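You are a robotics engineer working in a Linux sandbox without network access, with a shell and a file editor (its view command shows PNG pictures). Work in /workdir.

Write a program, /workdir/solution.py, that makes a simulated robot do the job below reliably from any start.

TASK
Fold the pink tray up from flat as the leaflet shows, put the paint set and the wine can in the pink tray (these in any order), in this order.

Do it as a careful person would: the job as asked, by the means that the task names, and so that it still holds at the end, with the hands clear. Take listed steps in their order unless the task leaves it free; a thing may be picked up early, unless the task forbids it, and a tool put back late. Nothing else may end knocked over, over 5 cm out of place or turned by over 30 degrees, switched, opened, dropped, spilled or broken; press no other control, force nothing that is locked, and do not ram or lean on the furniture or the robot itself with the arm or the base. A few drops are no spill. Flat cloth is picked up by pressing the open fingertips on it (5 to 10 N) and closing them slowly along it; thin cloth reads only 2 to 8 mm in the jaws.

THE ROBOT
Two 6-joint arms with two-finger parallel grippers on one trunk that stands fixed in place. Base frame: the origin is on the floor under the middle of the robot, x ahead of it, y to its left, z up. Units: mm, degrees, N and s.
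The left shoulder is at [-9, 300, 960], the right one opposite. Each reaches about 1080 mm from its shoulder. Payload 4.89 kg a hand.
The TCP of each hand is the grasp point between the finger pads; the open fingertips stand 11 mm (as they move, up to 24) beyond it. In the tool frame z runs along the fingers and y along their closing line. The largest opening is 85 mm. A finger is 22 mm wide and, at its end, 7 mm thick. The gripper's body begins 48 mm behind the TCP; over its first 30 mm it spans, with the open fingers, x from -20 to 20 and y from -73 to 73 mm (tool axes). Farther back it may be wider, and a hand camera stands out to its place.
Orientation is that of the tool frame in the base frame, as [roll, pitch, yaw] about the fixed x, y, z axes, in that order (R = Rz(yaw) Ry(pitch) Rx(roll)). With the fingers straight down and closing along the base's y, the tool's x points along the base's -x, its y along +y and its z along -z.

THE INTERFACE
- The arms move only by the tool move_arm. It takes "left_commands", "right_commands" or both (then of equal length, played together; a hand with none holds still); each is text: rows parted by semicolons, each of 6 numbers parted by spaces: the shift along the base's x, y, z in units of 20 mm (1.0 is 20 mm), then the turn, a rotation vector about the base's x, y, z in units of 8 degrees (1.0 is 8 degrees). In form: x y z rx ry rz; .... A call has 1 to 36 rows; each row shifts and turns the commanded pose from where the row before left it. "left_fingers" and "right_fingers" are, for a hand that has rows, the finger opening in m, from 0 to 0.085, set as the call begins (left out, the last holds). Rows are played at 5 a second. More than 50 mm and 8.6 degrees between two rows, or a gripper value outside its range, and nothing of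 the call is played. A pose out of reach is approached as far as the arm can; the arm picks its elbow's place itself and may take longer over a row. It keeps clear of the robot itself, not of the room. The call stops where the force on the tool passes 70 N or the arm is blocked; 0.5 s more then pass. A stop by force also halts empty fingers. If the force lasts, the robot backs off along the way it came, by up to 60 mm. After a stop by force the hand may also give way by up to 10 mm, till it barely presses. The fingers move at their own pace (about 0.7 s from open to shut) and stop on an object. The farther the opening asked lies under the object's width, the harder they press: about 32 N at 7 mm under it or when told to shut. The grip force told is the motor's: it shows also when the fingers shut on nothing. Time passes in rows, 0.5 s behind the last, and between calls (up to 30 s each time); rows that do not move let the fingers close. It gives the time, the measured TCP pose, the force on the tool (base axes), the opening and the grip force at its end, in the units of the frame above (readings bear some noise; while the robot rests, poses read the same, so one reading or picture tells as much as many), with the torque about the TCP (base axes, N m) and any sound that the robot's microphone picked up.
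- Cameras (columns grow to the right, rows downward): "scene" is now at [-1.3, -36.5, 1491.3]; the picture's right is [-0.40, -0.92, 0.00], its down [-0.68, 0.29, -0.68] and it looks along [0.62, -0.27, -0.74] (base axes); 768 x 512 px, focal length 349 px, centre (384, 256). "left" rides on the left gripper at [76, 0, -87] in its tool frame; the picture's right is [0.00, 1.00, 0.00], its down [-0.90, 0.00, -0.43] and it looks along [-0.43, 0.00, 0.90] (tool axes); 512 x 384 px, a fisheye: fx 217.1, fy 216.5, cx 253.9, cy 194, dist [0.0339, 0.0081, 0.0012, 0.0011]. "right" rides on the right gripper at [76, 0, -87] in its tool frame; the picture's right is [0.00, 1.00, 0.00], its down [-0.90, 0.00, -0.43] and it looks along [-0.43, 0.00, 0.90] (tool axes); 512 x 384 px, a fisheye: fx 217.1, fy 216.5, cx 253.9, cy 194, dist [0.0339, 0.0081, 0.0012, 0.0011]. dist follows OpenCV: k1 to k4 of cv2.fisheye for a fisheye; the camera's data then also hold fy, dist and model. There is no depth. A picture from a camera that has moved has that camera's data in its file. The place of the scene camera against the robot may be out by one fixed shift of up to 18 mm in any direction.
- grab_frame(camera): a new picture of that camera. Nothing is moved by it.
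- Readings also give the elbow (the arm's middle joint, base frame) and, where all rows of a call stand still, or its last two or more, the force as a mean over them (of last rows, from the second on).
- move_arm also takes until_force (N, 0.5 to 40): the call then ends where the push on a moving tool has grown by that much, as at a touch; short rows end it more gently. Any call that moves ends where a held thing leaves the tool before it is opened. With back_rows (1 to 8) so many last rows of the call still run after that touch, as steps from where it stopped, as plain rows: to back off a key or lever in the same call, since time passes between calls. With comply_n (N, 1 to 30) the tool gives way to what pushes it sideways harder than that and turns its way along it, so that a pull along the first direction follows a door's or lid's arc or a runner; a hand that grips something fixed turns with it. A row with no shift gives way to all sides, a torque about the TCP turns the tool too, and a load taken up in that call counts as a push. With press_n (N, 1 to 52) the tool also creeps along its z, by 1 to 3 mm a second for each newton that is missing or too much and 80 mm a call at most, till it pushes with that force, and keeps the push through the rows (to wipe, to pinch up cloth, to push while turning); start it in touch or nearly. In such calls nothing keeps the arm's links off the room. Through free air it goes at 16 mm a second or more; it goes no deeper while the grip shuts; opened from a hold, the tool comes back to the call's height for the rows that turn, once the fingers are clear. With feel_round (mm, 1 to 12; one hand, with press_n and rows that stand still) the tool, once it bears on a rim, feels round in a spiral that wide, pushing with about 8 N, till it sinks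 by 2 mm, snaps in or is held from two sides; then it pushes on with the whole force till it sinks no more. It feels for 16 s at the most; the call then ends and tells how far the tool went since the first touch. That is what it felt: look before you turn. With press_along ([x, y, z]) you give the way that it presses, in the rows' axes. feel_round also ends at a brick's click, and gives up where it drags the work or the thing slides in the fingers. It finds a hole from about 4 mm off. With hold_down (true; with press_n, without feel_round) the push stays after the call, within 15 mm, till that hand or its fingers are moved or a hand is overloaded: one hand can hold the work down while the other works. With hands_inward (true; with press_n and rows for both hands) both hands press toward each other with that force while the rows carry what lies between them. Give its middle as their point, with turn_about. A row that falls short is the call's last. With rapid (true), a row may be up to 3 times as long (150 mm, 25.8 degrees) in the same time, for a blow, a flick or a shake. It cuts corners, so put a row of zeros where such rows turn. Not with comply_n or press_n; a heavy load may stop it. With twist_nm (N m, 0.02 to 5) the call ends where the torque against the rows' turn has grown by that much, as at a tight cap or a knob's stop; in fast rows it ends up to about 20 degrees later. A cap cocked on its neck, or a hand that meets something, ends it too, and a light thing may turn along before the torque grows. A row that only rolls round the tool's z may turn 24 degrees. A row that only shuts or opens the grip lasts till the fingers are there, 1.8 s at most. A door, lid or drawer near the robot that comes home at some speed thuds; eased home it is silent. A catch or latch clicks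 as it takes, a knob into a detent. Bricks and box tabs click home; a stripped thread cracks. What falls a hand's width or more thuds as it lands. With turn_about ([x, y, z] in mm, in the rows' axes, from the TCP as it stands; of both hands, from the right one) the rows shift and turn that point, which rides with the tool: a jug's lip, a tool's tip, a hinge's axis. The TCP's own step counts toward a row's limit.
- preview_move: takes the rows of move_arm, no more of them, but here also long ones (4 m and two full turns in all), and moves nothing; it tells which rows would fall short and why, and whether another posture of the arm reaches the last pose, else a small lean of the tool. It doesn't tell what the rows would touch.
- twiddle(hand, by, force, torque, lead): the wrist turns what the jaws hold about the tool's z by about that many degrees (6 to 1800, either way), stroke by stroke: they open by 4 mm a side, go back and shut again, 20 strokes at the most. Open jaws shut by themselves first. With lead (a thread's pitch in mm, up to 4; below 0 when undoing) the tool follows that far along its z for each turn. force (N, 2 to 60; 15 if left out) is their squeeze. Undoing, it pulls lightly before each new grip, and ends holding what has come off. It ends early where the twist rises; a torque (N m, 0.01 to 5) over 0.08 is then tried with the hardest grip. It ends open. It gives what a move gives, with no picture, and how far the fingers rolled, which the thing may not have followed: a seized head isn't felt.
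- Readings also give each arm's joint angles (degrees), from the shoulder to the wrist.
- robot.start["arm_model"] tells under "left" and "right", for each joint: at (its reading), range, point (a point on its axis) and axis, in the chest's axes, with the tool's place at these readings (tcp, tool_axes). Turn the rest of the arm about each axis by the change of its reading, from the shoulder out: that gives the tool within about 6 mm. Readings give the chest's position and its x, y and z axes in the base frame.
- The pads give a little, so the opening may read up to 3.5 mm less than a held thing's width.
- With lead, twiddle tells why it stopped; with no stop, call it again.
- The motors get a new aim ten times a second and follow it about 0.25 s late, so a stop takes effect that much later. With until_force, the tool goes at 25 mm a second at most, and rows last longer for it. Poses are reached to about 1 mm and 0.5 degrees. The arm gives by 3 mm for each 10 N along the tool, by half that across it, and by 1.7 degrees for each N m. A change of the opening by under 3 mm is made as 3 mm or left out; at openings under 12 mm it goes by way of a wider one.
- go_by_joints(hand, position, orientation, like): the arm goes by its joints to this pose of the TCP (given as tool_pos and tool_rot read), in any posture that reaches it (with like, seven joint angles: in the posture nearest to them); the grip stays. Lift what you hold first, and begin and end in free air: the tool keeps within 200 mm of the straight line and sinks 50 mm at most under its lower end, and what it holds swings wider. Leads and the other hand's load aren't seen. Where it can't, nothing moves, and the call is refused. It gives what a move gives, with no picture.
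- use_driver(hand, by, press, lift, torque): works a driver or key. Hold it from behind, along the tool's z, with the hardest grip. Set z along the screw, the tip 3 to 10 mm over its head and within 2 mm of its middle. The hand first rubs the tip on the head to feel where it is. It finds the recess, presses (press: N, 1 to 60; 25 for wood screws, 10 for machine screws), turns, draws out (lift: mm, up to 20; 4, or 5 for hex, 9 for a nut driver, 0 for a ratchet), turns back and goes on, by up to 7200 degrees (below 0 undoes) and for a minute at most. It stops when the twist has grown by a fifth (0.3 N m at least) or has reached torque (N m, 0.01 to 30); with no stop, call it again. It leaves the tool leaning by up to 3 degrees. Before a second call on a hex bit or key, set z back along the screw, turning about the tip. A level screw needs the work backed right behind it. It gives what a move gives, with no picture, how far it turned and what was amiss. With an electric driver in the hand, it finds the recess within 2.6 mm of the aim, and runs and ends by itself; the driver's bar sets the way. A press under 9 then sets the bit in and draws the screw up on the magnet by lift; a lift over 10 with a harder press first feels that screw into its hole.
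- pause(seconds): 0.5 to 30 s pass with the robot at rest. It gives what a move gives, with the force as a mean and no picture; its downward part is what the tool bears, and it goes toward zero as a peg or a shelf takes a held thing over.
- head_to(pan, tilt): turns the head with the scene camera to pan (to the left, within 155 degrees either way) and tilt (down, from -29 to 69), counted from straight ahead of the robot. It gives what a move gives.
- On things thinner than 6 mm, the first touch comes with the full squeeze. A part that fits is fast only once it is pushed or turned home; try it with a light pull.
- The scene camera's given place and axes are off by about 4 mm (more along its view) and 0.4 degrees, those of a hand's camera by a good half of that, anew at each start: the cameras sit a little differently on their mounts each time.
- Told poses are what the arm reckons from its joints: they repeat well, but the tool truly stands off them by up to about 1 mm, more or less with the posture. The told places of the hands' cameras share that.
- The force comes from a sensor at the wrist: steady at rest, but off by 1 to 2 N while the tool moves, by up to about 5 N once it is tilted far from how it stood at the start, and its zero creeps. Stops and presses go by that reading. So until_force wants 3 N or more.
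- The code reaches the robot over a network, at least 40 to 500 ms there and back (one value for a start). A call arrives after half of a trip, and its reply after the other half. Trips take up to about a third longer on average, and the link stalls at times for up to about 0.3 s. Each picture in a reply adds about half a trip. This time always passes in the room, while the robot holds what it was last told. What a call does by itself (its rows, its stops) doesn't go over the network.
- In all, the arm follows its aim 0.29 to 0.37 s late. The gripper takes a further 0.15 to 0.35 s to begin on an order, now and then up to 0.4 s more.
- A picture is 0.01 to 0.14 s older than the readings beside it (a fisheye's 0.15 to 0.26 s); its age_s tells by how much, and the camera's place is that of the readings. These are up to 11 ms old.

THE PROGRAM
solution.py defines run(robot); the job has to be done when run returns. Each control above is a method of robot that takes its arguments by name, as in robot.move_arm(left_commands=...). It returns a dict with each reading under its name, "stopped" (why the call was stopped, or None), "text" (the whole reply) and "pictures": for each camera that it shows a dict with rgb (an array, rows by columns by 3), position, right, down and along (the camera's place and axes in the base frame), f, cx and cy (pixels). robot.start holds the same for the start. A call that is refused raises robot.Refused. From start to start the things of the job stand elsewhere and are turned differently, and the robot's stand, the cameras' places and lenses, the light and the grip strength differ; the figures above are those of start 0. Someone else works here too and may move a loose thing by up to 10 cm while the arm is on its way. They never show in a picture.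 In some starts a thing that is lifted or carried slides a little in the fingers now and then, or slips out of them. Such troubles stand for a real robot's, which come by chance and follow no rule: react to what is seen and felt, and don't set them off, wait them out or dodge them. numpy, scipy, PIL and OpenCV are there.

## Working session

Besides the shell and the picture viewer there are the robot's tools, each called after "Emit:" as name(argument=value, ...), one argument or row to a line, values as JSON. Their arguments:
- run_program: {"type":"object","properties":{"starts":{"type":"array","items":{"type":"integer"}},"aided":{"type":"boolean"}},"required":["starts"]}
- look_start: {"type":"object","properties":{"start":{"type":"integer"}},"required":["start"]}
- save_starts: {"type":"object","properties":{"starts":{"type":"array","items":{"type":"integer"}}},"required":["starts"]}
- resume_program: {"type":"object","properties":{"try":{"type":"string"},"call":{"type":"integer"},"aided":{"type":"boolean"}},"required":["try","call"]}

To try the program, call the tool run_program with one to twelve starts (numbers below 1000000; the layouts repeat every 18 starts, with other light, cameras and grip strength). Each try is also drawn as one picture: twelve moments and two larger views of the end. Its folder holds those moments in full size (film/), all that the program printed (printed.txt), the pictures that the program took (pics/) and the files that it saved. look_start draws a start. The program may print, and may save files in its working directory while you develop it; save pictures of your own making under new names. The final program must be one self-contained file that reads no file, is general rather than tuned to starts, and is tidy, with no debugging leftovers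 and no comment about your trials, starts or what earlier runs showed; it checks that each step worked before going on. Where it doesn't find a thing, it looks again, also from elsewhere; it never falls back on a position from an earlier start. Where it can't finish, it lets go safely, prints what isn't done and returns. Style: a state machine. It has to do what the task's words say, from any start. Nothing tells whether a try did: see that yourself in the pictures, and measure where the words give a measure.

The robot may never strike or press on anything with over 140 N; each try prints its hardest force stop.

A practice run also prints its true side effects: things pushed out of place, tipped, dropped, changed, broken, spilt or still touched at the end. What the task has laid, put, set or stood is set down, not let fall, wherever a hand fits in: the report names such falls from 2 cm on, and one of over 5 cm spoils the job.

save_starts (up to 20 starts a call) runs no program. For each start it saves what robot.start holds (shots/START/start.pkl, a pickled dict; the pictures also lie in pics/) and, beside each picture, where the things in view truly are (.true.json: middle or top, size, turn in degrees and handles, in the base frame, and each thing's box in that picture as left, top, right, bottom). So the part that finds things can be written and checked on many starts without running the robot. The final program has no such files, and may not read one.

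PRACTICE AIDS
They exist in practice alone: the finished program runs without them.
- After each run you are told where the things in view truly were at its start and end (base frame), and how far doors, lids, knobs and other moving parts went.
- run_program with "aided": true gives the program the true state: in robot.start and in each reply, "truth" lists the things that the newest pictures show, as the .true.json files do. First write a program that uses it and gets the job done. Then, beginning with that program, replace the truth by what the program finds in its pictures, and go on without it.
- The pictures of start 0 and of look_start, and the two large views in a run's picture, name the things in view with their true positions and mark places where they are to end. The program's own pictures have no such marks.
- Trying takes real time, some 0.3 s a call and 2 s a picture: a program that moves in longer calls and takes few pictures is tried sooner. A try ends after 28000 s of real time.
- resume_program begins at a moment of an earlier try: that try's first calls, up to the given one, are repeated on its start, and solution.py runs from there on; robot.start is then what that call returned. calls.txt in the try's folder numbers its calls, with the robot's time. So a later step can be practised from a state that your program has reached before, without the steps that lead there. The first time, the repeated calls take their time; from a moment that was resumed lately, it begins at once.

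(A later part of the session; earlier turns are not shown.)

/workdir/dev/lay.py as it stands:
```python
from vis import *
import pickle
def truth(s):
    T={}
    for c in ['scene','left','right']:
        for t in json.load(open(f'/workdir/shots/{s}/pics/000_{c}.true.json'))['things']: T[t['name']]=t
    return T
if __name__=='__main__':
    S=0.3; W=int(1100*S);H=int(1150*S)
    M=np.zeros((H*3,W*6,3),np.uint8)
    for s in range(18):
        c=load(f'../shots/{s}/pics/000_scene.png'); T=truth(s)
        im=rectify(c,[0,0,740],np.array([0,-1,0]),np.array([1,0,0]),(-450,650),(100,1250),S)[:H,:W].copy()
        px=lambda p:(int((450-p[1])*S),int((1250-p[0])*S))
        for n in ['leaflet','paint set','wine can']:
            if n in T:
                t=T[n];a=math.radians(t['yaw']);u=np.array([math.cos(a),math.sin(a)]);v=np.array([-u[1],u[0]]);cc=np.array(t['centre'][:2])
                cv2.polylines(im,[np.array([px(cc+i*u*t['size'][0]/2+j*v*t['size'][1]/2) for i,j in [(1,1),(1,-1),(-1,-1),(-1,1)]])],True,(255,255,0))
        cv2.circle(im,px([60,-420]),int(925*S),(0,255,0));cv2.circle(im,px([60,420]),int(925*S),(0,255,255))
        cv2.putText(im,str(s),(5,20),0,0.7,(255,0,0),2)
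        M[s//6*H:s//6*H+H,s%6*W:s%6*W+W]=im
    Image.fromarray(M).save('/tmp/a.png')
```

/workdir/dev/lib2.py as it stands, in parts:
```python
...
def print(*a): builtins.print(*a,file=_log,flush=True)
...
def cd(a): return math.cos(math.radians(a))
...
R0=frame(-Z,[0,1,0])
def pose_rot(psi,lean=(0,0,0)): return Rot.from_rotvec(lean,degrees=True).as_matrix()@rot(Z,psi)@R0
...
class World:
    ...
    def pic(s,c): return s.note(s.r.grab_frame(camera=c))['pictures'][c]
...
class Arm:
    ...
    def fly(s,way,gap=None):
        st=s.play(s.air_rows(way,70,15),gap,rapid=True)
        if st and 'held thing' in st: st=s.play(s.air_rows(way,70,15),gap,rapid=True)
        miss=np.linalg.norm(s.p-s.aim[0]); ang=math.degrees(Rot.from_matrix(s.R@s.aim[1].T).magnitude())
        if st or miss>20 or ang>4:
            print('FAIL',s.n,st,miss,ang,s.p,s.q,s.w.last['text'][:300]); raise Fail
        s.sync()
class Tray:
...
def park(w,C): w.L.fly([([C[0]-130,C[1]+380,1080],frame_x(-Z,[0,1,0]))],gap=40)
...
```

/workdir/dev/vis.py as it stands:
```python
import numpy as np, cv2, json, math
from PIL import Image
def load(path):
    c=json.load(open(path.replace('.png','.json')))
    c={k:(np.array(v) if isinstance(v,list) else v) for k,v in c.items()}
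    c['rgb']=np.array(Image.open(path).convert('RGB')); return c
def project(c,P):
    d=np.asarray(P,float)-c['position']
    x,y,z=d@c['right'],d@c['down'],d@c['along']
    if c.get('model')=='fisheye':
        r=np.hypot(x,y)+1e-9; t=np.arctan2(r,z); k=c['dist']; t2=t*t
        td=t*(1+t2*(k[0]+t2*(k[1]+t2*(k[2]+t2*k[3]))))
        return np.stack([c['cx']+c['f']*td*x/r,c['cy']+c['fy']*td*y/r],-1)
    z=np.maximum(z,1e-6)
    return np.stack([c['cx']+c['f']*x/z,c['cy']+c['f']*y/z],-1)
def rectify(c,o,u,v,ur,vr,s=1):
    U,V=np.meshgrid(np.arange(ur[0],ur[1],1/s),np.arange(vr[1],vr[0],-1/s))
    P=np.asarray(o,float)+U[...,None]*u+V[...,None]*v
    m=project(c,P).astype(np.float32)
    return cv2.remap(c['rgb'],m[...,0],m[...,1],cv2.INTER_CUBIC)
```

View /tmp/a.png

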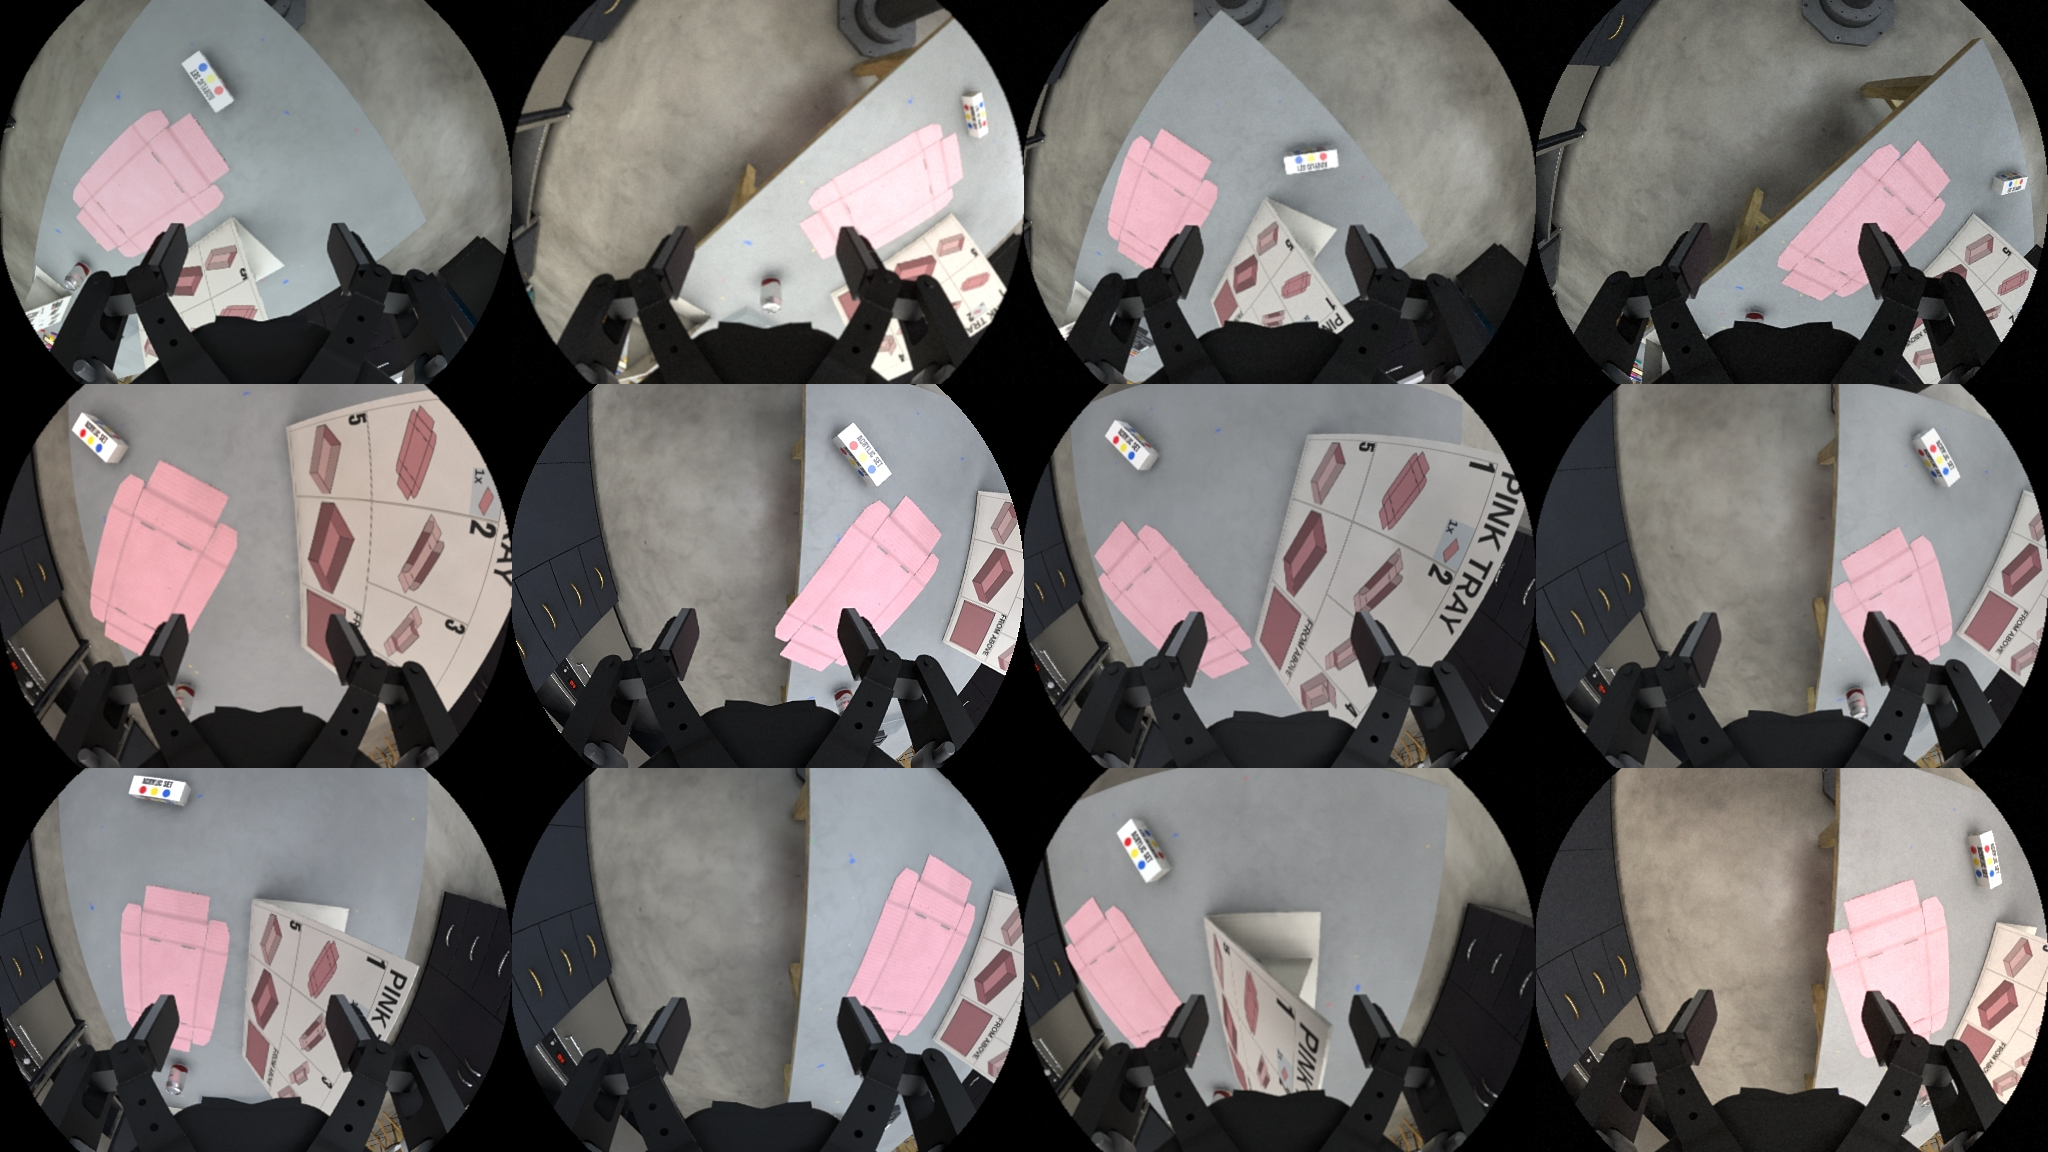

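Emit:
save_starts(
  starts=[18,19,20,21,22,24,25,26,27,28,29,30,31,32,33,34,35,36,37,38],
)

```text
shots/18: start.pkl, pics/000_scene.true.json, pics/000_right.true.json, pics/000_left.true.json
shots/19: start.pkl, pics/000_scene.true.json, pics/000_right.true.json, pics/000_left.true.json
shots/20: start.pkl, pics/000_scene.true.json, pics/000_right.true.json, pics/000_left.true.json
shots/21: start.pkl, pics/000_scene.true.json, pics/000_right.true.json, pics/000_left.true.json
shots/22: start.pkl, pics/000_scene.true.json, pics/000_right.true.json, pics/000_left.true.json
shots/24: start.pkl, pics/000_scene.true.json, pics/000_right.true.json, pics/000_left.true.json
shots/25: start.pkl, pics/000_scene.true.json, pics/000_right.true.json, pics/000_left.true.json
shots/26: start.pkl, pics/000_scene.true.json, pics/000_right.true.json, pics/000_left.true.json
shots/27: start.pkl, pics/000_scene.true.json, pics/000_right.true.json, pics/000_left.true.json
shots/28: start.pkl, pics/000_scene.true.json, pics/000_right.true.json, pics/000_left.true.json
shots/29: start.pkl, pics/000_scene.true.json, pics/000_right.true.json, pics/000_left.true.json
shots/30: start.pkl, pics/000_scene.true.json, pics/000_right.true.json, pics/000_left.true.json
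shots/31: start.pkl, pics/000_scene.true.json, pics/000_right.true.json, pics/000_left.true.json
shots/32: start.pkl, pics/000_scene.true.json, pics/000_right.true.json, pics/000_left.true.json
shots/33: start.pkl, pics/000_scene.true.json, pics/000_right.true.json, pics/000_left.true.json
shots/34: start.pkl, pics/000_scene.true.json, pics/000_right.true.json, pics/000_left.true.json
shots/35: start.pkl, pics/000_scene.true.json, pics/000_right.true.json, pics/000_left.true.json
shots/36: start.pkl, pics/000_scene.true.json, pics/000_right.true.json, pics/000_left.true.json
shots/37: start.pkl, pics/000_scene.true.json, pics/000_right.true.json, pics/000_left.true.json
shots/38: start.pkl, pics/000_scene.true.json, pics/000_right.true.json, pics/000_left.true.json
```

```bash
cd /workdir/dev; cat > t1.py <<'EOF'
from vis import *
from lay import truth
import os
np.set_printoptions(suppress=True,precision=2,linewidth=200)
S=sorted(int(x) for x in os.listdir('../shots'))
rows=[]
for s in S:
    T=truth(s); t=T['pink tray']; a=math.radians(t['yaw']); u=np.array([math.cos(a),math.sin(a),0]); v=np.array([-u[1],u[0],0])
    for n in ['scene','left','right']:
        c=load(f'../shots/{s}/pics/000_{n}.png')
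        im=rectify(c,t['centre'],u,v,(-240,240),(-160,160),0.5).astype(float)
        inn=im[55:105,75:165].reshape(-1,3); inn=inn[inn.sum(1)>200]
        out=np.r_[im[:10].reshape(-1,3),im[-10:].reshape(-1,3),im[:,:6].reshape(-1,3),im[:,-6:].reshape(-1,3)]; out=out[out.sum(1)>200]
        if len(inn)<100: continue
        p=np.median(inn,0); g=np.median(out,0)
        rows.append(np.r_[s,p,g,np.log(p[0]/p[1]),np.log(p[2]/p[1]),np.log(g[0]/g[1]),np.log(g[2]/g[1])])
R=np.array(rows); print(R.min(0)); print(np.median(R,0)); print(R.max(0))
d=R[:,7]-R[:,9]; i=np.argsort(d); print(R[i[:6]]); print(d[i[[0,5,20,60,-1]]])
EOF
python t1.py
```

```text
[  0.   183.   137.   146.   111.   116.   113.     0.    -0.04  -0.12  -0.09]
[ 20.   233.   177.   186.   149.   151.   151.     0.27   0.05  -0.01   0.  ]
[ 59.   255.   254.   254.   218.   225.   227.     0.42   0.13   0.19   0.09]
[[  5.   255.   241.   245.   205.   198.   194.     0.06   0.02   0.03  -0.02]
 [ 33.   254.   254.   254.   218.   225.   227.     0.     0.    -0.03   0.01]
 [ 41.   255.   235.   238.   204.   199.   190.     0.08   0.01   0.02  -0.05]
 [ 33.   255.   237.   243.   202.5  205.   203.     0.07   0.03  -0.01  -0.01]
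 [  0.   255.   236.   242.   202.   204.   202.     0.08   0.03  -0.01  -0.01]
 [ 16.   254.   223.   228.   195.   190.   186.     0.13   0.02   0.03  -0.02]]
[0.02 0.1  0.22 0.28 0.33]
```

```bash
cd /workdir; python -c "
from PIL import Image
import numpy as np
M=Image.new('RGB',(1536,768))
for i,s in enumerate([33,5,41]):
    for j,c in enumerate(['left','right']):
        im=Image.open(f'shots/{s}/pics/000_{c}.png'); M.paste(im,(i*512,j*384)); print(s,c,np.array(im).mean(), np.median(np.array(im)))
M.save('/tmp/a.png')
import glob
for f in sorted(glob.glob('runs/022_start*/pics/*right.png'))+sorted(glob.glob('runs/023_start*/pics/*right.png')): a=np.array(Image.open(f)); print(f,a.mean().round(),(a[...,0]>250).mean().round(3),(a[...,1]>250).mean().round(3))
"
```

```text
33 left 152.52229987250433 195.0
33 right 123.95621575249567 141.0
5 left 111.09455193413629 139.0
5 right 113.14269171820746 114.0
41 left 99.85756259494357 125.0
41 right 110.50950283474393 105.0
runs/022_start23/pics/000_right.png 106.0 0.044 0.001
runs/022_start23/pics/069_right.png 101.0 0.0 0.0
runs/022_start23/pics/090_right.png 93.0 0.0 0.0
runs/022_start23/pics/094_right.png 96.0 0.0 0.0
runs/022_start41/pics/000_right.png 111.0 0.073 0.0
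runs/022_start41/pics/070_right.png 106.0 0.063 0.0
runs/022_start41/pics/093_right.png 96.0 0.013 0.0
runs/022_start41/pics/097_right.png 104.0 0.047 0.003
runs/022_start5/pics/000_right.png 113.0 0.082 0.001
runs/022_start5/pics/070_right.png 110.0 0.069 0.0
runs/022_start5/pics/091_right.png 105.0 0.023 0.001
runs/022_start5/pics/096_right.png 114.0 0.067 0.004
runs/022_start59/pics/000_right.png 100.0 0.06 0.001
runs/023_start41/pics/071_right.png 98.0 0.041 0.0
runs/023_start41/pics/076_right.png 105.0 0.065 0.011
runs/023_start41/pics/081_right.png 91.0 0.046 0.003
runs/023_start41/pics/101_right.png 100.0 0.033 0.004
runs/023_start41/pics/105_right.png 98.0 0.029 0.001
```

View /tmp/a.png

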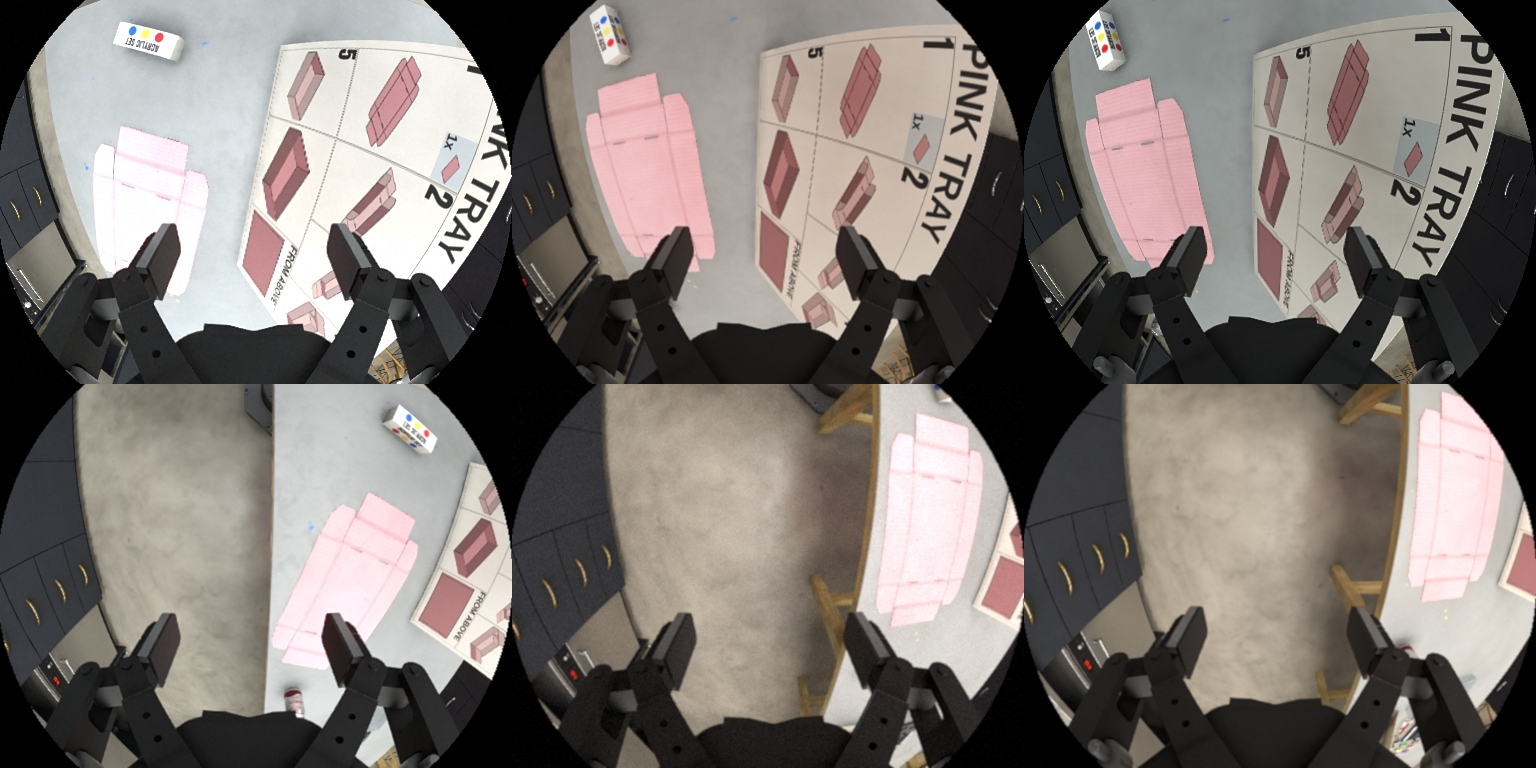

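```bash
cd /workdir; python -c "
from PIL import Image
import numpy as np,os
S=sorted(int(x) for x in os.listdir('shots'))
for c in ['scene','left','right']:
    print(c,' '.join('%d:%d'%(s,np.array(Image.open(f'shots/{s}/pics/000_{c}.png')).mean()) for s in S))
"
cd dev; cat > e19.py <<'EOF'
def run(robot):
    w=World(robot)
    for k in range(6):
        print([int(w.pic(c)['rgb'].mean()) for c in ('scene','left','right')],w.last['clock'])
        if k==2:
            T=Tray(w); park(w,T.c); w.R.fly([(T.c+[20,0,200],R0)])
    for psi,d in [(90,[0,40,200]),(-90,[0,-40,200]),(0,[30,-100,130])]:
        w.R.fly([(T.c+d,pose_rot(psi))]); print([int(w.pic('right')['rgb'].mean()) for k in range(3)])
EOF
cat lib2.py e19.py > ../solution.py
```

```text
scene 0:125 1:97 2:93 3:102 4:98 5:115 6:111 7:110 8:105 9:123 10:103 11:113 12:94 13:112 14:95 15:103 16:93 17:101 18:108 19:109 20:86 21:108 22:101 23:134 24:109 25:119 26:119 27:116 28:100 29:95 30:110 31:103 32:97 33:123 34:112 35:111 36:82 37:101 38:100 41:106 59:94
left 0:108 1:107 2:114 3:101 4:94 5:111 6:103 7:106 8:114 9:123 10:101 11:114 12:82 13:111 14:117 15:106 16:99 17:98 18:114 19:108 20:97 21:104 22:94 23:122 24:103 25:124 26:112 27:92 28:88 29:97 30:99 31:86 32:100 33:152 34:94 35:121 36:96 37:97 38:118 41:99 59:94
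right 0:123 1:96 2:104 3:96 4:87 5:113 6:99 7:101 8:94 9:103 10:103 11:111 12:103 13:108 14:101 15:88 16:113 17:95 18:98 19:91 20:97 21:81 22:86 23:106 24:78 25:100 26:92 27:92 28:91 29:81 30:100 31:97 32:94 33:123 34:89 35:94 36:90 37:96 38:97 41:110 59:99
```

Emit:
run_program(
  starts=[33],
  aided=true,
)

```text
start 33: the program ran to its end; ended at 28 s after 32 calls; force stops 0; side effects: none; picture: runs/027_start33/film.png
truly, at the start (base frame, mm): pink tray middle [685.0, 20.0, 741.0], turned -19.0 degrees; paint set middle [326.0, 104.0, 758.0], turned -114.0 degrees; pink tray inside top [686.0, 24.0, 742.0], turned -19.0 degrees; wine can middle [1004.0, -70.0, 787.0], turned -94.0 degrees; leaflet middle [568.0, 357.0, 873.0], turned -10.0 degrees; pink tray left back ear middle [583.0, 156.0, 741.0], turned to -0.0 degrees (shut 90.0, open 0.0); pink tray left inner wall middle [502.0, 83.0, 741.0], turned to -0.0 degrees (shut 90.0, open 0.0); pink tray left wall top middle [528.0, 74.0, 741.0], turned to -0.0 degrees (shut 90.0, open 0.0); pink tray left outer wall middle [555.0, 64.0, 741.0], turned to 0.0 degrees (shut 90.0, open 0.0); pink tray left front ear middle [521.0, -25.0, 741.0], turned to -0.0 degrees (shut 90.0, open 0.0); pink tray front wall middle [653.0, -72.0, 741.0], turned to -0.0 degrees (shut 90.0, open 0.0); pink tray back wall middle [716.0, 112.0, 741.0], turned to -0.0 degrees (shut 90.0, open 0.0); pink tray right front ear middle [786.0, -116.0, 741.0], turned to -0.0 degrees (shut 90.0, open 0.0); pink tray right outer wall middle [814.0, -25.0, 741.0], turned to 0.0 degrees (shut 90.0, open 0.0)
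truly, at the end (base frame, mm): pink tray middle [685.0, 20.0, 741.0], turned -19.0 degrees; paint set middle [326.0, 104.0, 758.0], turned -114.0 degrees; pink tray inside top [686.0, 24.0, 742.0], turned -19.0 degrees; wine can middle [1004.0, -70.0, 787.0], turned -94.0 degrees; pink tray front wall middle [653.0, -72.0, 741.0], turned to -0.0 degrees (shut 90.0, open 0.0); pink tray right front ear middle [786.0, -116.0, 741.0], turned to -0.0 degrees (shut 90.0, open 0.0); pink tray right outer wall middle [814.0, -25.0, 741.0], turned to 0.0 degrees (shut 90.0, open 0.0); pink tray right wall top middle [841.0, -34.0, 741.0], turned to -0.0 degrees (shut 90.0, open 0.0); pink tray right inner wall middle [868.0, -43.0, 741.0], turned to -0.0 degrees (shut 90.0, open 0.0); pink tray back wall middle [716.0, 112.0, 741.0], turned to -0.0 degrees (shut 90.0, open 0.0); pink tray right back ear middle [848.0, 65.0, 741.0], turned to -0.0 degrees (shut 90.0, open 0.0); pink tray left front ear middle [521.0, -25.0, 741.0], turned to -0.0 degrees (shut 90.0, open 0.0); pink tray left outer wall middle [555.0, 64.0, 741.0], turned to 0.0 degrees (shut 90.0, open 0.0); leaflet middle [568.0, 357.0, 873.0], turned -10.0 degrees; pink tray left wall top middle [528.0, 74.0, 741.0], turned to -0.0 degrees (shut 90.0, open 0.0); pink tray left inner wall middle [502.0, 83.0, 741.0], turned to -0.0 degrees (shut 90.0, open 0.0)
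truly, parts that move: pink tray left back ear turns from 90 (shut) to 0 (open) degrees: -0 at the start, -0 to -0 on the way, -0 at the end; pink tray left inner wall turns from 90 (shut) to 0 (open) degrees: -0 at the start, -0 to -0 on the way, -0 at the end; pink tray left wall top turns from 90 (shut) to 0 (open) degrees: -0 at the start, -0 to -0 on the way, -0 at the end; pink tray left outer wall turns from 90 (shut) to 0 (open) degrees: 0 at the start, 0 to 0 on the way, 0 at the end; pink tray left front ear turns from 90 (shut) to 0 (open) degrees: -0 at the start, -0 to -0 on the way, -0 at the end; pink tray front wall turns from 90 (shut) to 0 (open) degrees: -0 at the start, -0 to -0 on the way, -0 at the end; pink tray back wall turns from 90 (shut) to 0 (open) degrees: -0 at the start, -0 to -0 on the way, -0 at the end; pink tray right front ear turns from 90 (shut) to 0 (open) degrees: -0 at the start, -0 to -0 on the way, -0 at the end
```

```bash
cd /workdir; cat $(ls -d runs/*|tail -1)/log.txt; ls $(ls -d runs/*|tail -1)/pics | grep png | tr '\n' ' '
```

```text
[123, 138, 116] 0.0
[123, 133, 117] 0.0
[123, 141, 123] 0.0
[124, 133, 129] 9.6
[124, 132, 138] 9.6
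[124, 141, 131] 9.6
[140, 146, 146]
[131, 132, 136]
[143, 137, 153]
000_left.png 000_right.png 000_scene.png 001_scene.png 002_left.png 003_right.png 004_scene.png 005_left.png 006_right.png 007_scene.png 008_left.png 009_right.png 013_scene.png 014_left.png 015_right.png 016_scene.png 017_left.png 018_right.png 019_scene.png 020_left.png 021_right.png 023_right.png 024_right.png 026_right.png 028_right.png 029_right.png 031_right.png 033_right.png 034_right.png 035_right.png 
```

```bash
cd /workdir; python -c "
from PIL import Image
M=Image.new('RGB',(1536,768))
for i,s in enumerate(['018','021','023','028','033','035']):
    im=Image.open(f'runs/027_start33/pics/{s}_right.png'); M.paste(im,(i%3*512,i//3*384))
M.save('/tmp/a.png')
"
```

```text
(no output)
```

View /tmp/a.png

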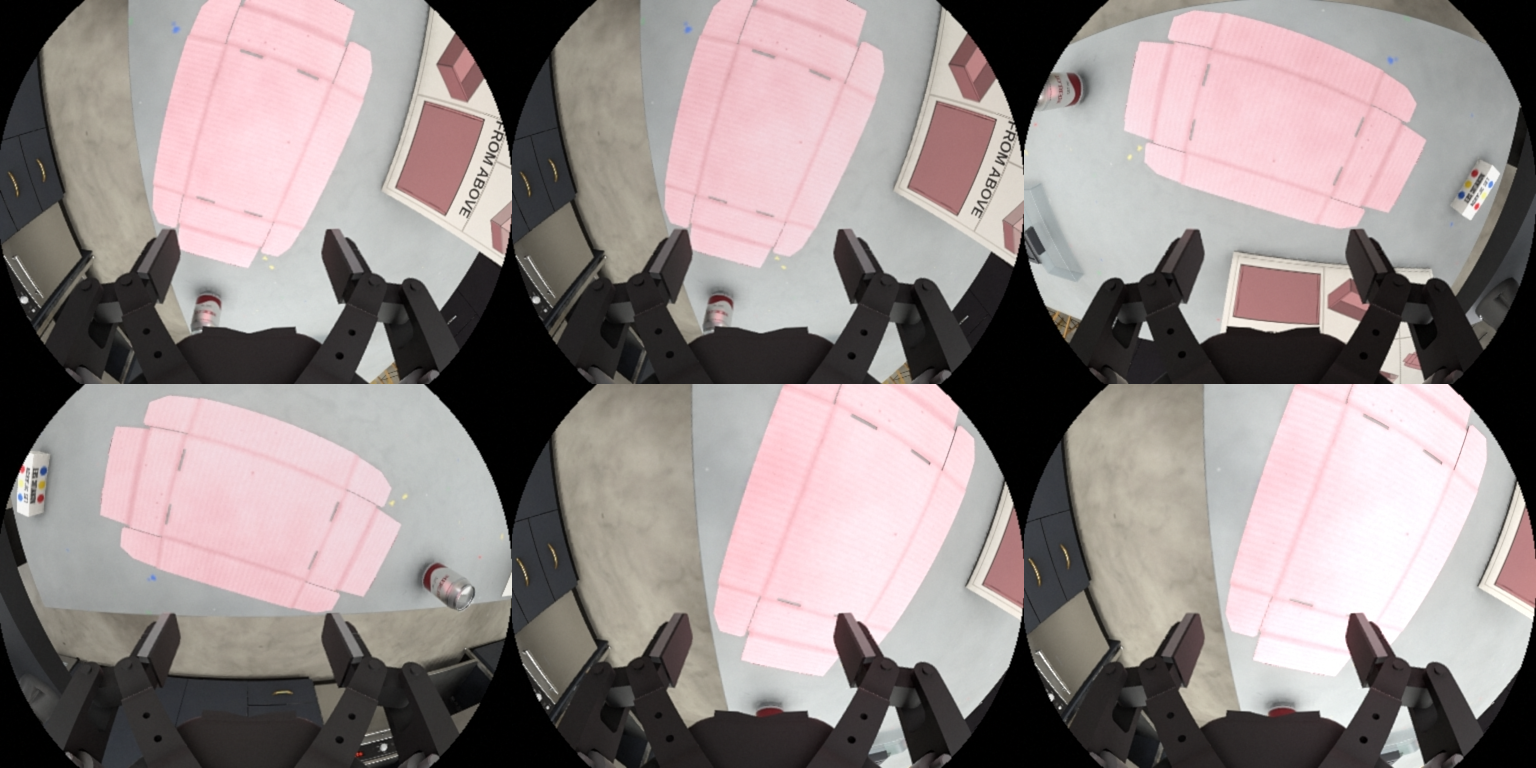

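```bash
cd /workdir/dev; cat > t2.py <<'EOF'
from vis import *
from lay import truth
import pickle
np.set_printoptions(suppress=True,precision=1,linewidth=200)
d=pickle.load(open('../shots/0/start.pkl','rb'))
for j in d['arm_model']['right']['joints']: print(j)
print({k:v for k,v in d['arm_model']['right'].items() if k!='joints'})
for s in range(18):
    T=truth(s); d=pickle.load(open(f'../shots/{s}/start.pkl','rb'))
    c=np.array(T['wine can']['centre'][:2]); p=np.array(T['paint set']['centre'][:2]); t=T['pink tray']; l=T['leaflet']
    D=lambda p:(int(np.hypot(p[0]-60,p[1]+420)),int(np.hypot(p[0]-60,p[1]-420)))
    print(s,'can',c,D(c),'paint',p,D(p),'gap',int(np.linalg.norm(c-p)),'tray',t['centre'][:2],(t['yaw']+90)%180-90,'leaf',l['centre'][:2],l['yaw'],d['left_tool_pos'],d['right_tool_pos'], d['chest position'][2])
EOF
python t2.py
```

```text
Traceback (most recent call last):
  File "/workdir/dev/t2.py", line 6, in <module>
    for j in d['arm_model']['right']['joints']: print(j)
             ~~~~~~~~~~~~~~~~~~~~~~~^^^^^^^^^^
KeyError: 'joints'
```

```bash
cd /workdir/dev; sed -i "s/^for j in d.*/print(d['arm_model']['right'])/; /k!='joints'/d" t2.py; python t2.py
```

```text
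{'at': [-33.16, 3.06, 0.0, 99.48, 102.47, 90.01, -33.16], 'range': [[-170.0, 170.0], [-95.0, 112.0], [0.0, 0.0], [2.0, 164.0], [-66.0, 273.0], [-170.0, 170.0], [-175.0, 175.0]], 'point': [[60.0, -420.0, 0.0], [135.5, -304.5, 0.0], [135.5, -304.5, 0.0], [82.8, -426.5, 424.4], [403.2, -635.8, 339.3], [472.6, -529.5, 339.3], [556.2, -584.1, 239.2]], 'axis': [[0.0, 0.0, 1.0], [0.5469, 0.8372, 0.0], [0.0, 0.0, 0.0], [0.5469, 0.8372, 0.0], [-0.5469, -0.8372, 0.0], [-0.8372, 0.5469, 0.0011], [-0.001, 0.0005, -1.0]], 'slides': [False, False, False, False, False, False, False], 'tcp': [556.1, -584.1, 97.2], 'tool_axes': [[-1.0, 0.0, 0.001], [0.0, 1.0, 0.0005], [-0.001, 0.0005, -1.0]]}Traceback (most recent call last):
  File "/workdir/dev/t2.py", line 9, in <module>
    c=np.array(T['wine can']['centre'][:2]); p=np.array(T['paint set']['centre'][:2]); t=T['pink tray']; l=T['leaflet']
                                                                                                           ~^^^^^^^^^^^
KeyError: 'leaflet'
```

```bash
cd /workdir/dev; sed -i "s/l=T\['leaflet'\]/l=T.get('leaflet',{'centre':[0,0],'yaw':0})/; /arm_model/d" t2.py; python t2.py
```

```text
0 can [ 930. -568.] (882, 1316) paint [457. -98.] (511, 652) gap 666 tray [683.0, -288.0] -58.0 leaf [0, 0] 0 [560.0, -21.5, 1046.9] [556.3, -583.8, 1057.3] 960.0
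1 can [1057. -383.] (997, 1280) paint [634. 263.] (892, 595) gap 772 tray [777.0, -123.0] -36.0 leaf [955.0, 161.0] -27.0 [589.7, 196.2, 1080.4] [573.9, -287.4, 1017.3] 960.0
2 can [ 980. -186.] (949, 1101) paint [ 380. -258.] (358, 749) gap 604 tray [657.0, -210.0] -31.0 leaf [590.0, 170.0] 8.0 [560.3, 2.2, 1001.0] [508.3, -410.4, 1019.3] 960.0
3 can [1030.  123.] (1111, 1014) paint [321.   7.] (500, 488) gap 718 tray [691.0, 52.0] 10.0 leaf [662.0, 384.0] -10.0 [519.2, 212.6, 1021.4] [577.1, -232.5, 1022.4] 959.9
4 can [999.  54.] (1051, 1007) paint [368.  -4.] (517, 524) gap 633 tray [696.0, -11.0] -17.0 leaf [674.0, 272.0] -2.0 [632.6, 263.0, 1031.1] [573.9, -275.1, 1011.8] 960.0
5 can [1004.  -59.] (1010, 1058) paint [333. -28.] (477, 524) gap 671 tray [637.0, 0.0] 3.0 leaf [612.0, 318.0] -2.0 [544.9, 237.0, 1016.4] [642.7, -332.4, 1007.9] 959.9
6 can [1006. -242.] (962, 1154) paint [ 391. -169.] (415, 675) gap 619 tray [746.0, -159.0] 33.0 leaf [626.0, 177.0] -14.0 [554.5, 86.0, 1027.8] [530.4, -430.2, 1031.5] 960.0
7 can [1033.  113.] (1109, 1020) paint [463.  25.] (600, 564) gap 576 tray [740.0, -53.0] 16.0 leaf [719.0, 323.0] -10.0 [520.3, 207.2, 1079.5] [719.5, -337.4, 1018.0] 960.1
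8 can [1033.  124.] (1114, 1017) paint [417. -28.] (530, 572) gap 634 tray [762.0, 10.0] 27.0 leaf [593.0, 283.0] 9.0 [528.3, 187.3, 1078.5] [589.6, -222.1, 990.1] 960.0
9 can [921.  97.] (1004, 919) paint [ 420. -127.] (464, 654) gap 548 tray [726.0, -87.0] -42.0 leaf [596.0, 242.0] -15.0 [523.9, 199.3, 1018.4] [644.9, -377.8, 991.9] 960.0
10 can [1024.  -93.] (1017, 1092) paint [321. -33.] (466, 522) gap 705 tray [726.0, -65.0] -14.0 leaf [750.0, 212.0] -4.0 [544.7, 131.9, 1064.7] [619.0, -366.5, 1002.4] 960.0
11 can [1050.   64.] (1101, 1052) paint [327.  30.] (523, 472) gap 723 tray [659.0, -28.0] 0.0 leaf [594.0, 277.0] -21.0 [587.0, 243.5, 1036.2] [540.9, -263.6, 1006.4] 960.0
12 can [1041. -147.] (1018, 1133) paint [ 402. -222.] (395, 727) gap 643 tray [738.0, -155.0] 7.0 leaf [632.0, 161.0] -7.0 [558.3, 48.1, 1078.8] [482.0, -362.7, 1057.1] 960.0
13 can [1018.  -12.] (1041, 1050) paint [316. -24.] (471, 512) gap 702 tray [586.0, -61.0] 34.0 leaf [790.0, 228.0] -2.0 [536.2, 165.4, 1020.7] [683.1, -321.9, 1038.7] 960.0
14 can [1076. -131.] (1056, 1155) paint [ 390. -216.] (387, 716) gap 691 tray [664.0, -141.0] -5.0 leaf [722.0, 179.0] -17.0 [598.0, 173.3, 986.0] [631.5, -502.9, 1043.7] 959.8
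15 can [1004.  -70.] (1006, 1063) paint [326. 104.] (587, 413) gap 699 tray [685.0, 20.0] -19.0 leaf [568.0, 357.0] -10.0 [582.0, 203.2, 999.6] [606.2, -286.4, 976.7] 959.9
16 can [1041.   35.] (1081, 1053) paint [405. -14.] (532, 554) gap 637 tray [695.0, -141.0] 23.0 leaf [733.0, 178.0] 1.0 [523.0, 201.5, 997.8] [533.3, -373.6, 1002.7] 960.1
17 can [994. -19.] (1016, 1032) paint [393. -11.] (527, 544) gap 601 tray [680.0, 31.0] -42.0 leaf [730.0, 354.0] -13.0 [595.5, 246.5, 1060.8] [549.6, -246.7, 1059.7] 960.1
```

```bash
cd /workdir/dev; cat > t3.py <<'EOF'
from vis import *
from lay import truth
np.set_printoptions(suppress=True,precision=0,linewidth=200)
Z=np.array([0,0,1.])
sd=lambda a:math.sin(math.radians(a)); cd=lambda a:math.cos(math.radians(a))
def ik(side,p,z):
    base=np.array([60,420*side,960.]); W=p-242*z-base
    a=math.atan2(W[1],W[0])+side*math.asin(133/np.hypot(*W[:2])); f=np.array([math.cos(a),math.sin(a),0]); n=-side*np.cross(Z,f)
    d=np.cross(np.cross(Z,f),z); d=-d/np.linalg.norm(d)
    w1=W-100*d-133*n; L=np.linalg.norm(w1)
    if L>819: return L,None
    e=math.atan2(w1[2],w1@f)+math.acos((427.7**2+L*L-392**2)/(2*427.7*L))
    el=427.7*(math.cos(e)*f+math.sin(e)*Z)
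    return L,[(base+el+7*n,base+w1+7*n,38),(base+w1-13*n,base+w1+127*n,40),(base+138*n,base+el+138*n,50),(base+el+27*n,base+el+147*n,55),(base+W,p-60*z,42)]
def leaf(l):
    a=l['yaw']; u=np.array([cd(a),sd(a),0]); v=np.cross(Z,u); c=np.array([*l['centre'][:2],740])
    return np.array([c+i*u+(-96+193*k)*v+265*k*Z for i in np.linspace(-210,210,43) for k in np.linspace(0,1,33)])
def clear(caps,P):
    o=[]
    for a,b,r in caps:
        t=np.clip((P-a)@(b-a)/((b-a)@(b-a)),0,1); o.append(np.linalg.norm(P-a-t[:,None]*(b-a),axis=1).min()-r)
    return np.array(o)
if __name__=='__main__':
  print(ik(-1,np.array([556.1,-584.1,1057.2]),-Z))
  for s in [3,4,5,7,8,9,10,11,13,15,16,17]:
    T=truth(s); P=leaf(T['leaflet']); p=np.array([*T['wine can']['centre'][:2],815.]); R=[]
    for tilt in range(0,50,3):
        for az in range(-40,80,5):
            L,caps=ik(1,p,np.array([sd(tilt)*cd(az),sd(tilt)*sd(az),-cd(tilt)]))
            if L<812: R.append((clear(caps,P).min(),(caps[0][0]*0.3+caps[0][1]*0.7)@[0,-0.81,0.59],tilt,az,L))
    if R: print(s,np.array(max(R)),np.array(max(R,key=lambda r:r[1])))
    else: print(s,'none')
EOF
python t3.py
```

```text
(np.float64(528.5322418105615), [(array([  83., -427., 1387.]), array([ 404., -635., 1299.]), 38), (array([ 393., -652., 1299.]), array([ 469., -535., 1299.]), 40), (array([ 135., -304.,  960.]), array([ 155., -317., 1387.]), 50), (array([  94., -410., 1387.]), array([ 160., -309., 1387.]), 55), (array([ 556., -584., 1299.]), array([ 556., -584., 1117.]), 42)])
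3 [107. 382.  42.  25. 809.] [107. 382.  42.  25. 809.]
4 [ 68. 415.  42.  15. 793.] [ 56. 428.  42.  25. 809.]
5 [ 83. 412.  48. -15. 808.] [ 83. 412.  48. -15. 808.]
7 [ 66. 381.  48.  25. 810.] [ 66. 381.  39.  20. 811.]
8 [ 26. 344.  42.   0. 779.] [ 10. 380.  42.  25. 811.]
9 [ 77. 469.  39.  65. 812.] [ 73. 470.  48.  60. 799.]
10 none
11 [-24. 361.  48.   0. 809.] [-24. 361.  48.   0. 809.]
13 [ 24. 402.  48.  -5. 807.] [ 24. 406.  45.  -5. 811.]
15 [119. 408.  48. -20. 811.] [119. 408.  48. -20. 811.]
16 [-35. 344.  48. -20. 799.] [-38. 375.  45.  -5. 811.]
17 [162. 442.  45.  10. 812.] [162. 442.  45.  10. 812.]
```

```bash
cd /workdir/dev; cat > t4.py <<'EOF'
from t3 import *
import pickle
d=pickle.load(open('../shots/0/start.pkl','rb')); m=d['arm_model']['left']; print(m)
print(ik(1,np.array(m['tcp'])+[0,0,960],-Z))
for s in [3,7,8,11,16]:
  for off,zz in [(8,815),(14,820)]:
    T=truth(s); P=leaf(T['leaflet']); p=np.array([*T['wine can']['centre'][:2],zz]); R=[]
    for tilt in range(0,75,3):
        for az in range(-60,80,5):
            L,caps=ik(1,p-off*np.array([cd(az),sd(az),0]),np.array([sd(tilt)*cd(az),sd(tilt)*sd(az),-cd(tilt)]))
            if L<816: R.append((clear(caps,P).min(),(caps[0][0]*0.3+caps[0][1]*0.7)@[0,-0.81,0.59],tilt,az,L,*clear(caps,P)))
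    if R: print(s,off,np.array(max(R)),np.array(max(R,key=lambda r:r[1])))
    else: print(s,'none')
EOF
python t4.py
```

```text
{'at': [29.87, 23.09, 0.0, 76.03, 99.13, 90.02, 29.9], 'range': [[-170.0, 170.0], [-95.0, 112.0], [0.0, 0.0], [2.0, 164.0], [-66.0, 273.0], [-170.0, 170.0], [-175.0, 175.0]], 'point': [[60.0, 420.0, 0.0], [-8.7, 300.3, 0.0], [-8.7, 300.3, 0.0], [201.0, 330.9, 391.0], [536.7, 138.1, 328.8], [473.4, 28.0, 328.8], [560.1, -21.8, 228.9]], 'axis': [[0.0, 0.0, -1.0], [0.4981, 0.8671, 0.0], [0.0, 0.0, 0.0], [0.4981, 0.8671, 0.0], [-0.4981, -0.8671, 0.0], [0.8671, -0.4981, 0.0002], [-0.0004, -0.0002, 1.0]], 'slides': [False, False, False, False, False, False, False], 'tcp': [560.2, -21.8, 86.8], 'tool_axes': [[-1.0, -0.0006, -0.0004], [-0.0006, 1.0, 0.0002], [0.0004, 0.0002, -1.0]]}
(np.float64(644.2130311536595), [(array([ 202.,  330., 1354.]), array([ 536.,  137., 1289.]), 38), (array([ 546.,  155., 1289.]), array([ 477.,   33., 1289.]), 40), (array([ -9., 300., 960.]), array([ 136.,  217., 1354.]), 50), (array([ 192.,  313., 1354.]), array([ 132.,  209., 1354.]), 55), (array([ 560.,  -22., 1289.]), array([ 560.,  -22., 1107.]), 42)])
3 8 [123. 392.  39.  30. 816. 133. 123. 221. 132. 196.] [121. 392.  42.  30. 813. 139. 121. 228. 139. 195.]
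3 14 [133. 399.  48.  35. 816. 139. 133. 226. 138. 199.] [133. 399.  48.  35. 816. 139. 133. 226. 138. 199.]
7 8 [ 82. 391.  48.  30. 815.  95.  82. 193.  98. 128.] [ 82. 391.  48.  30. 815.  95.  82. 193.  98. 128.]
7 14 [ 94. 401.  42.  30. 816. 100.  94. 197. 102. 133.] [ 94. 401.  42.  30. 816. 100.  94. 197. 102. 133.]
8 8 [ 33. 354.  42.   5. 776.  35.  36.  84.  33. 184.] [  8. 390.  42.  30. 815.  10. 100.  69.   8. 203.]
8 14 [ 40. 362.  39.   5. 776.  41.  45.  87.  40. 187.] [ 13. 397.  39.  30. 815.  15. 108.  73.  13. 205.]
11 8 [ -0. 380.  48.  10. 815.  -0.  12. 148.  53. 168.] [ -0. 380.  48.  10. 815.  -0.  12. 148.  53. 168.]
11 14 [  9. 390.  45.  10. 812.   9.  14. 158.  64. 174.] [  9. 390.  45.  10. 812.   9.  14. 158.  64. 174.]
16 8 [-11. 257.  72. -30. 793.  42.  -6.  20.   1. -11.] [-37. 393.  45.   5. 815. -37. -13.  77.   9.  81.]
16 14 [-10. 260.  72. -30. 786.  37.  -6.  24.  -1. -10.] [-36. 403.  48.  10. 814. -36.  -2.  87.  13.  84.]
```

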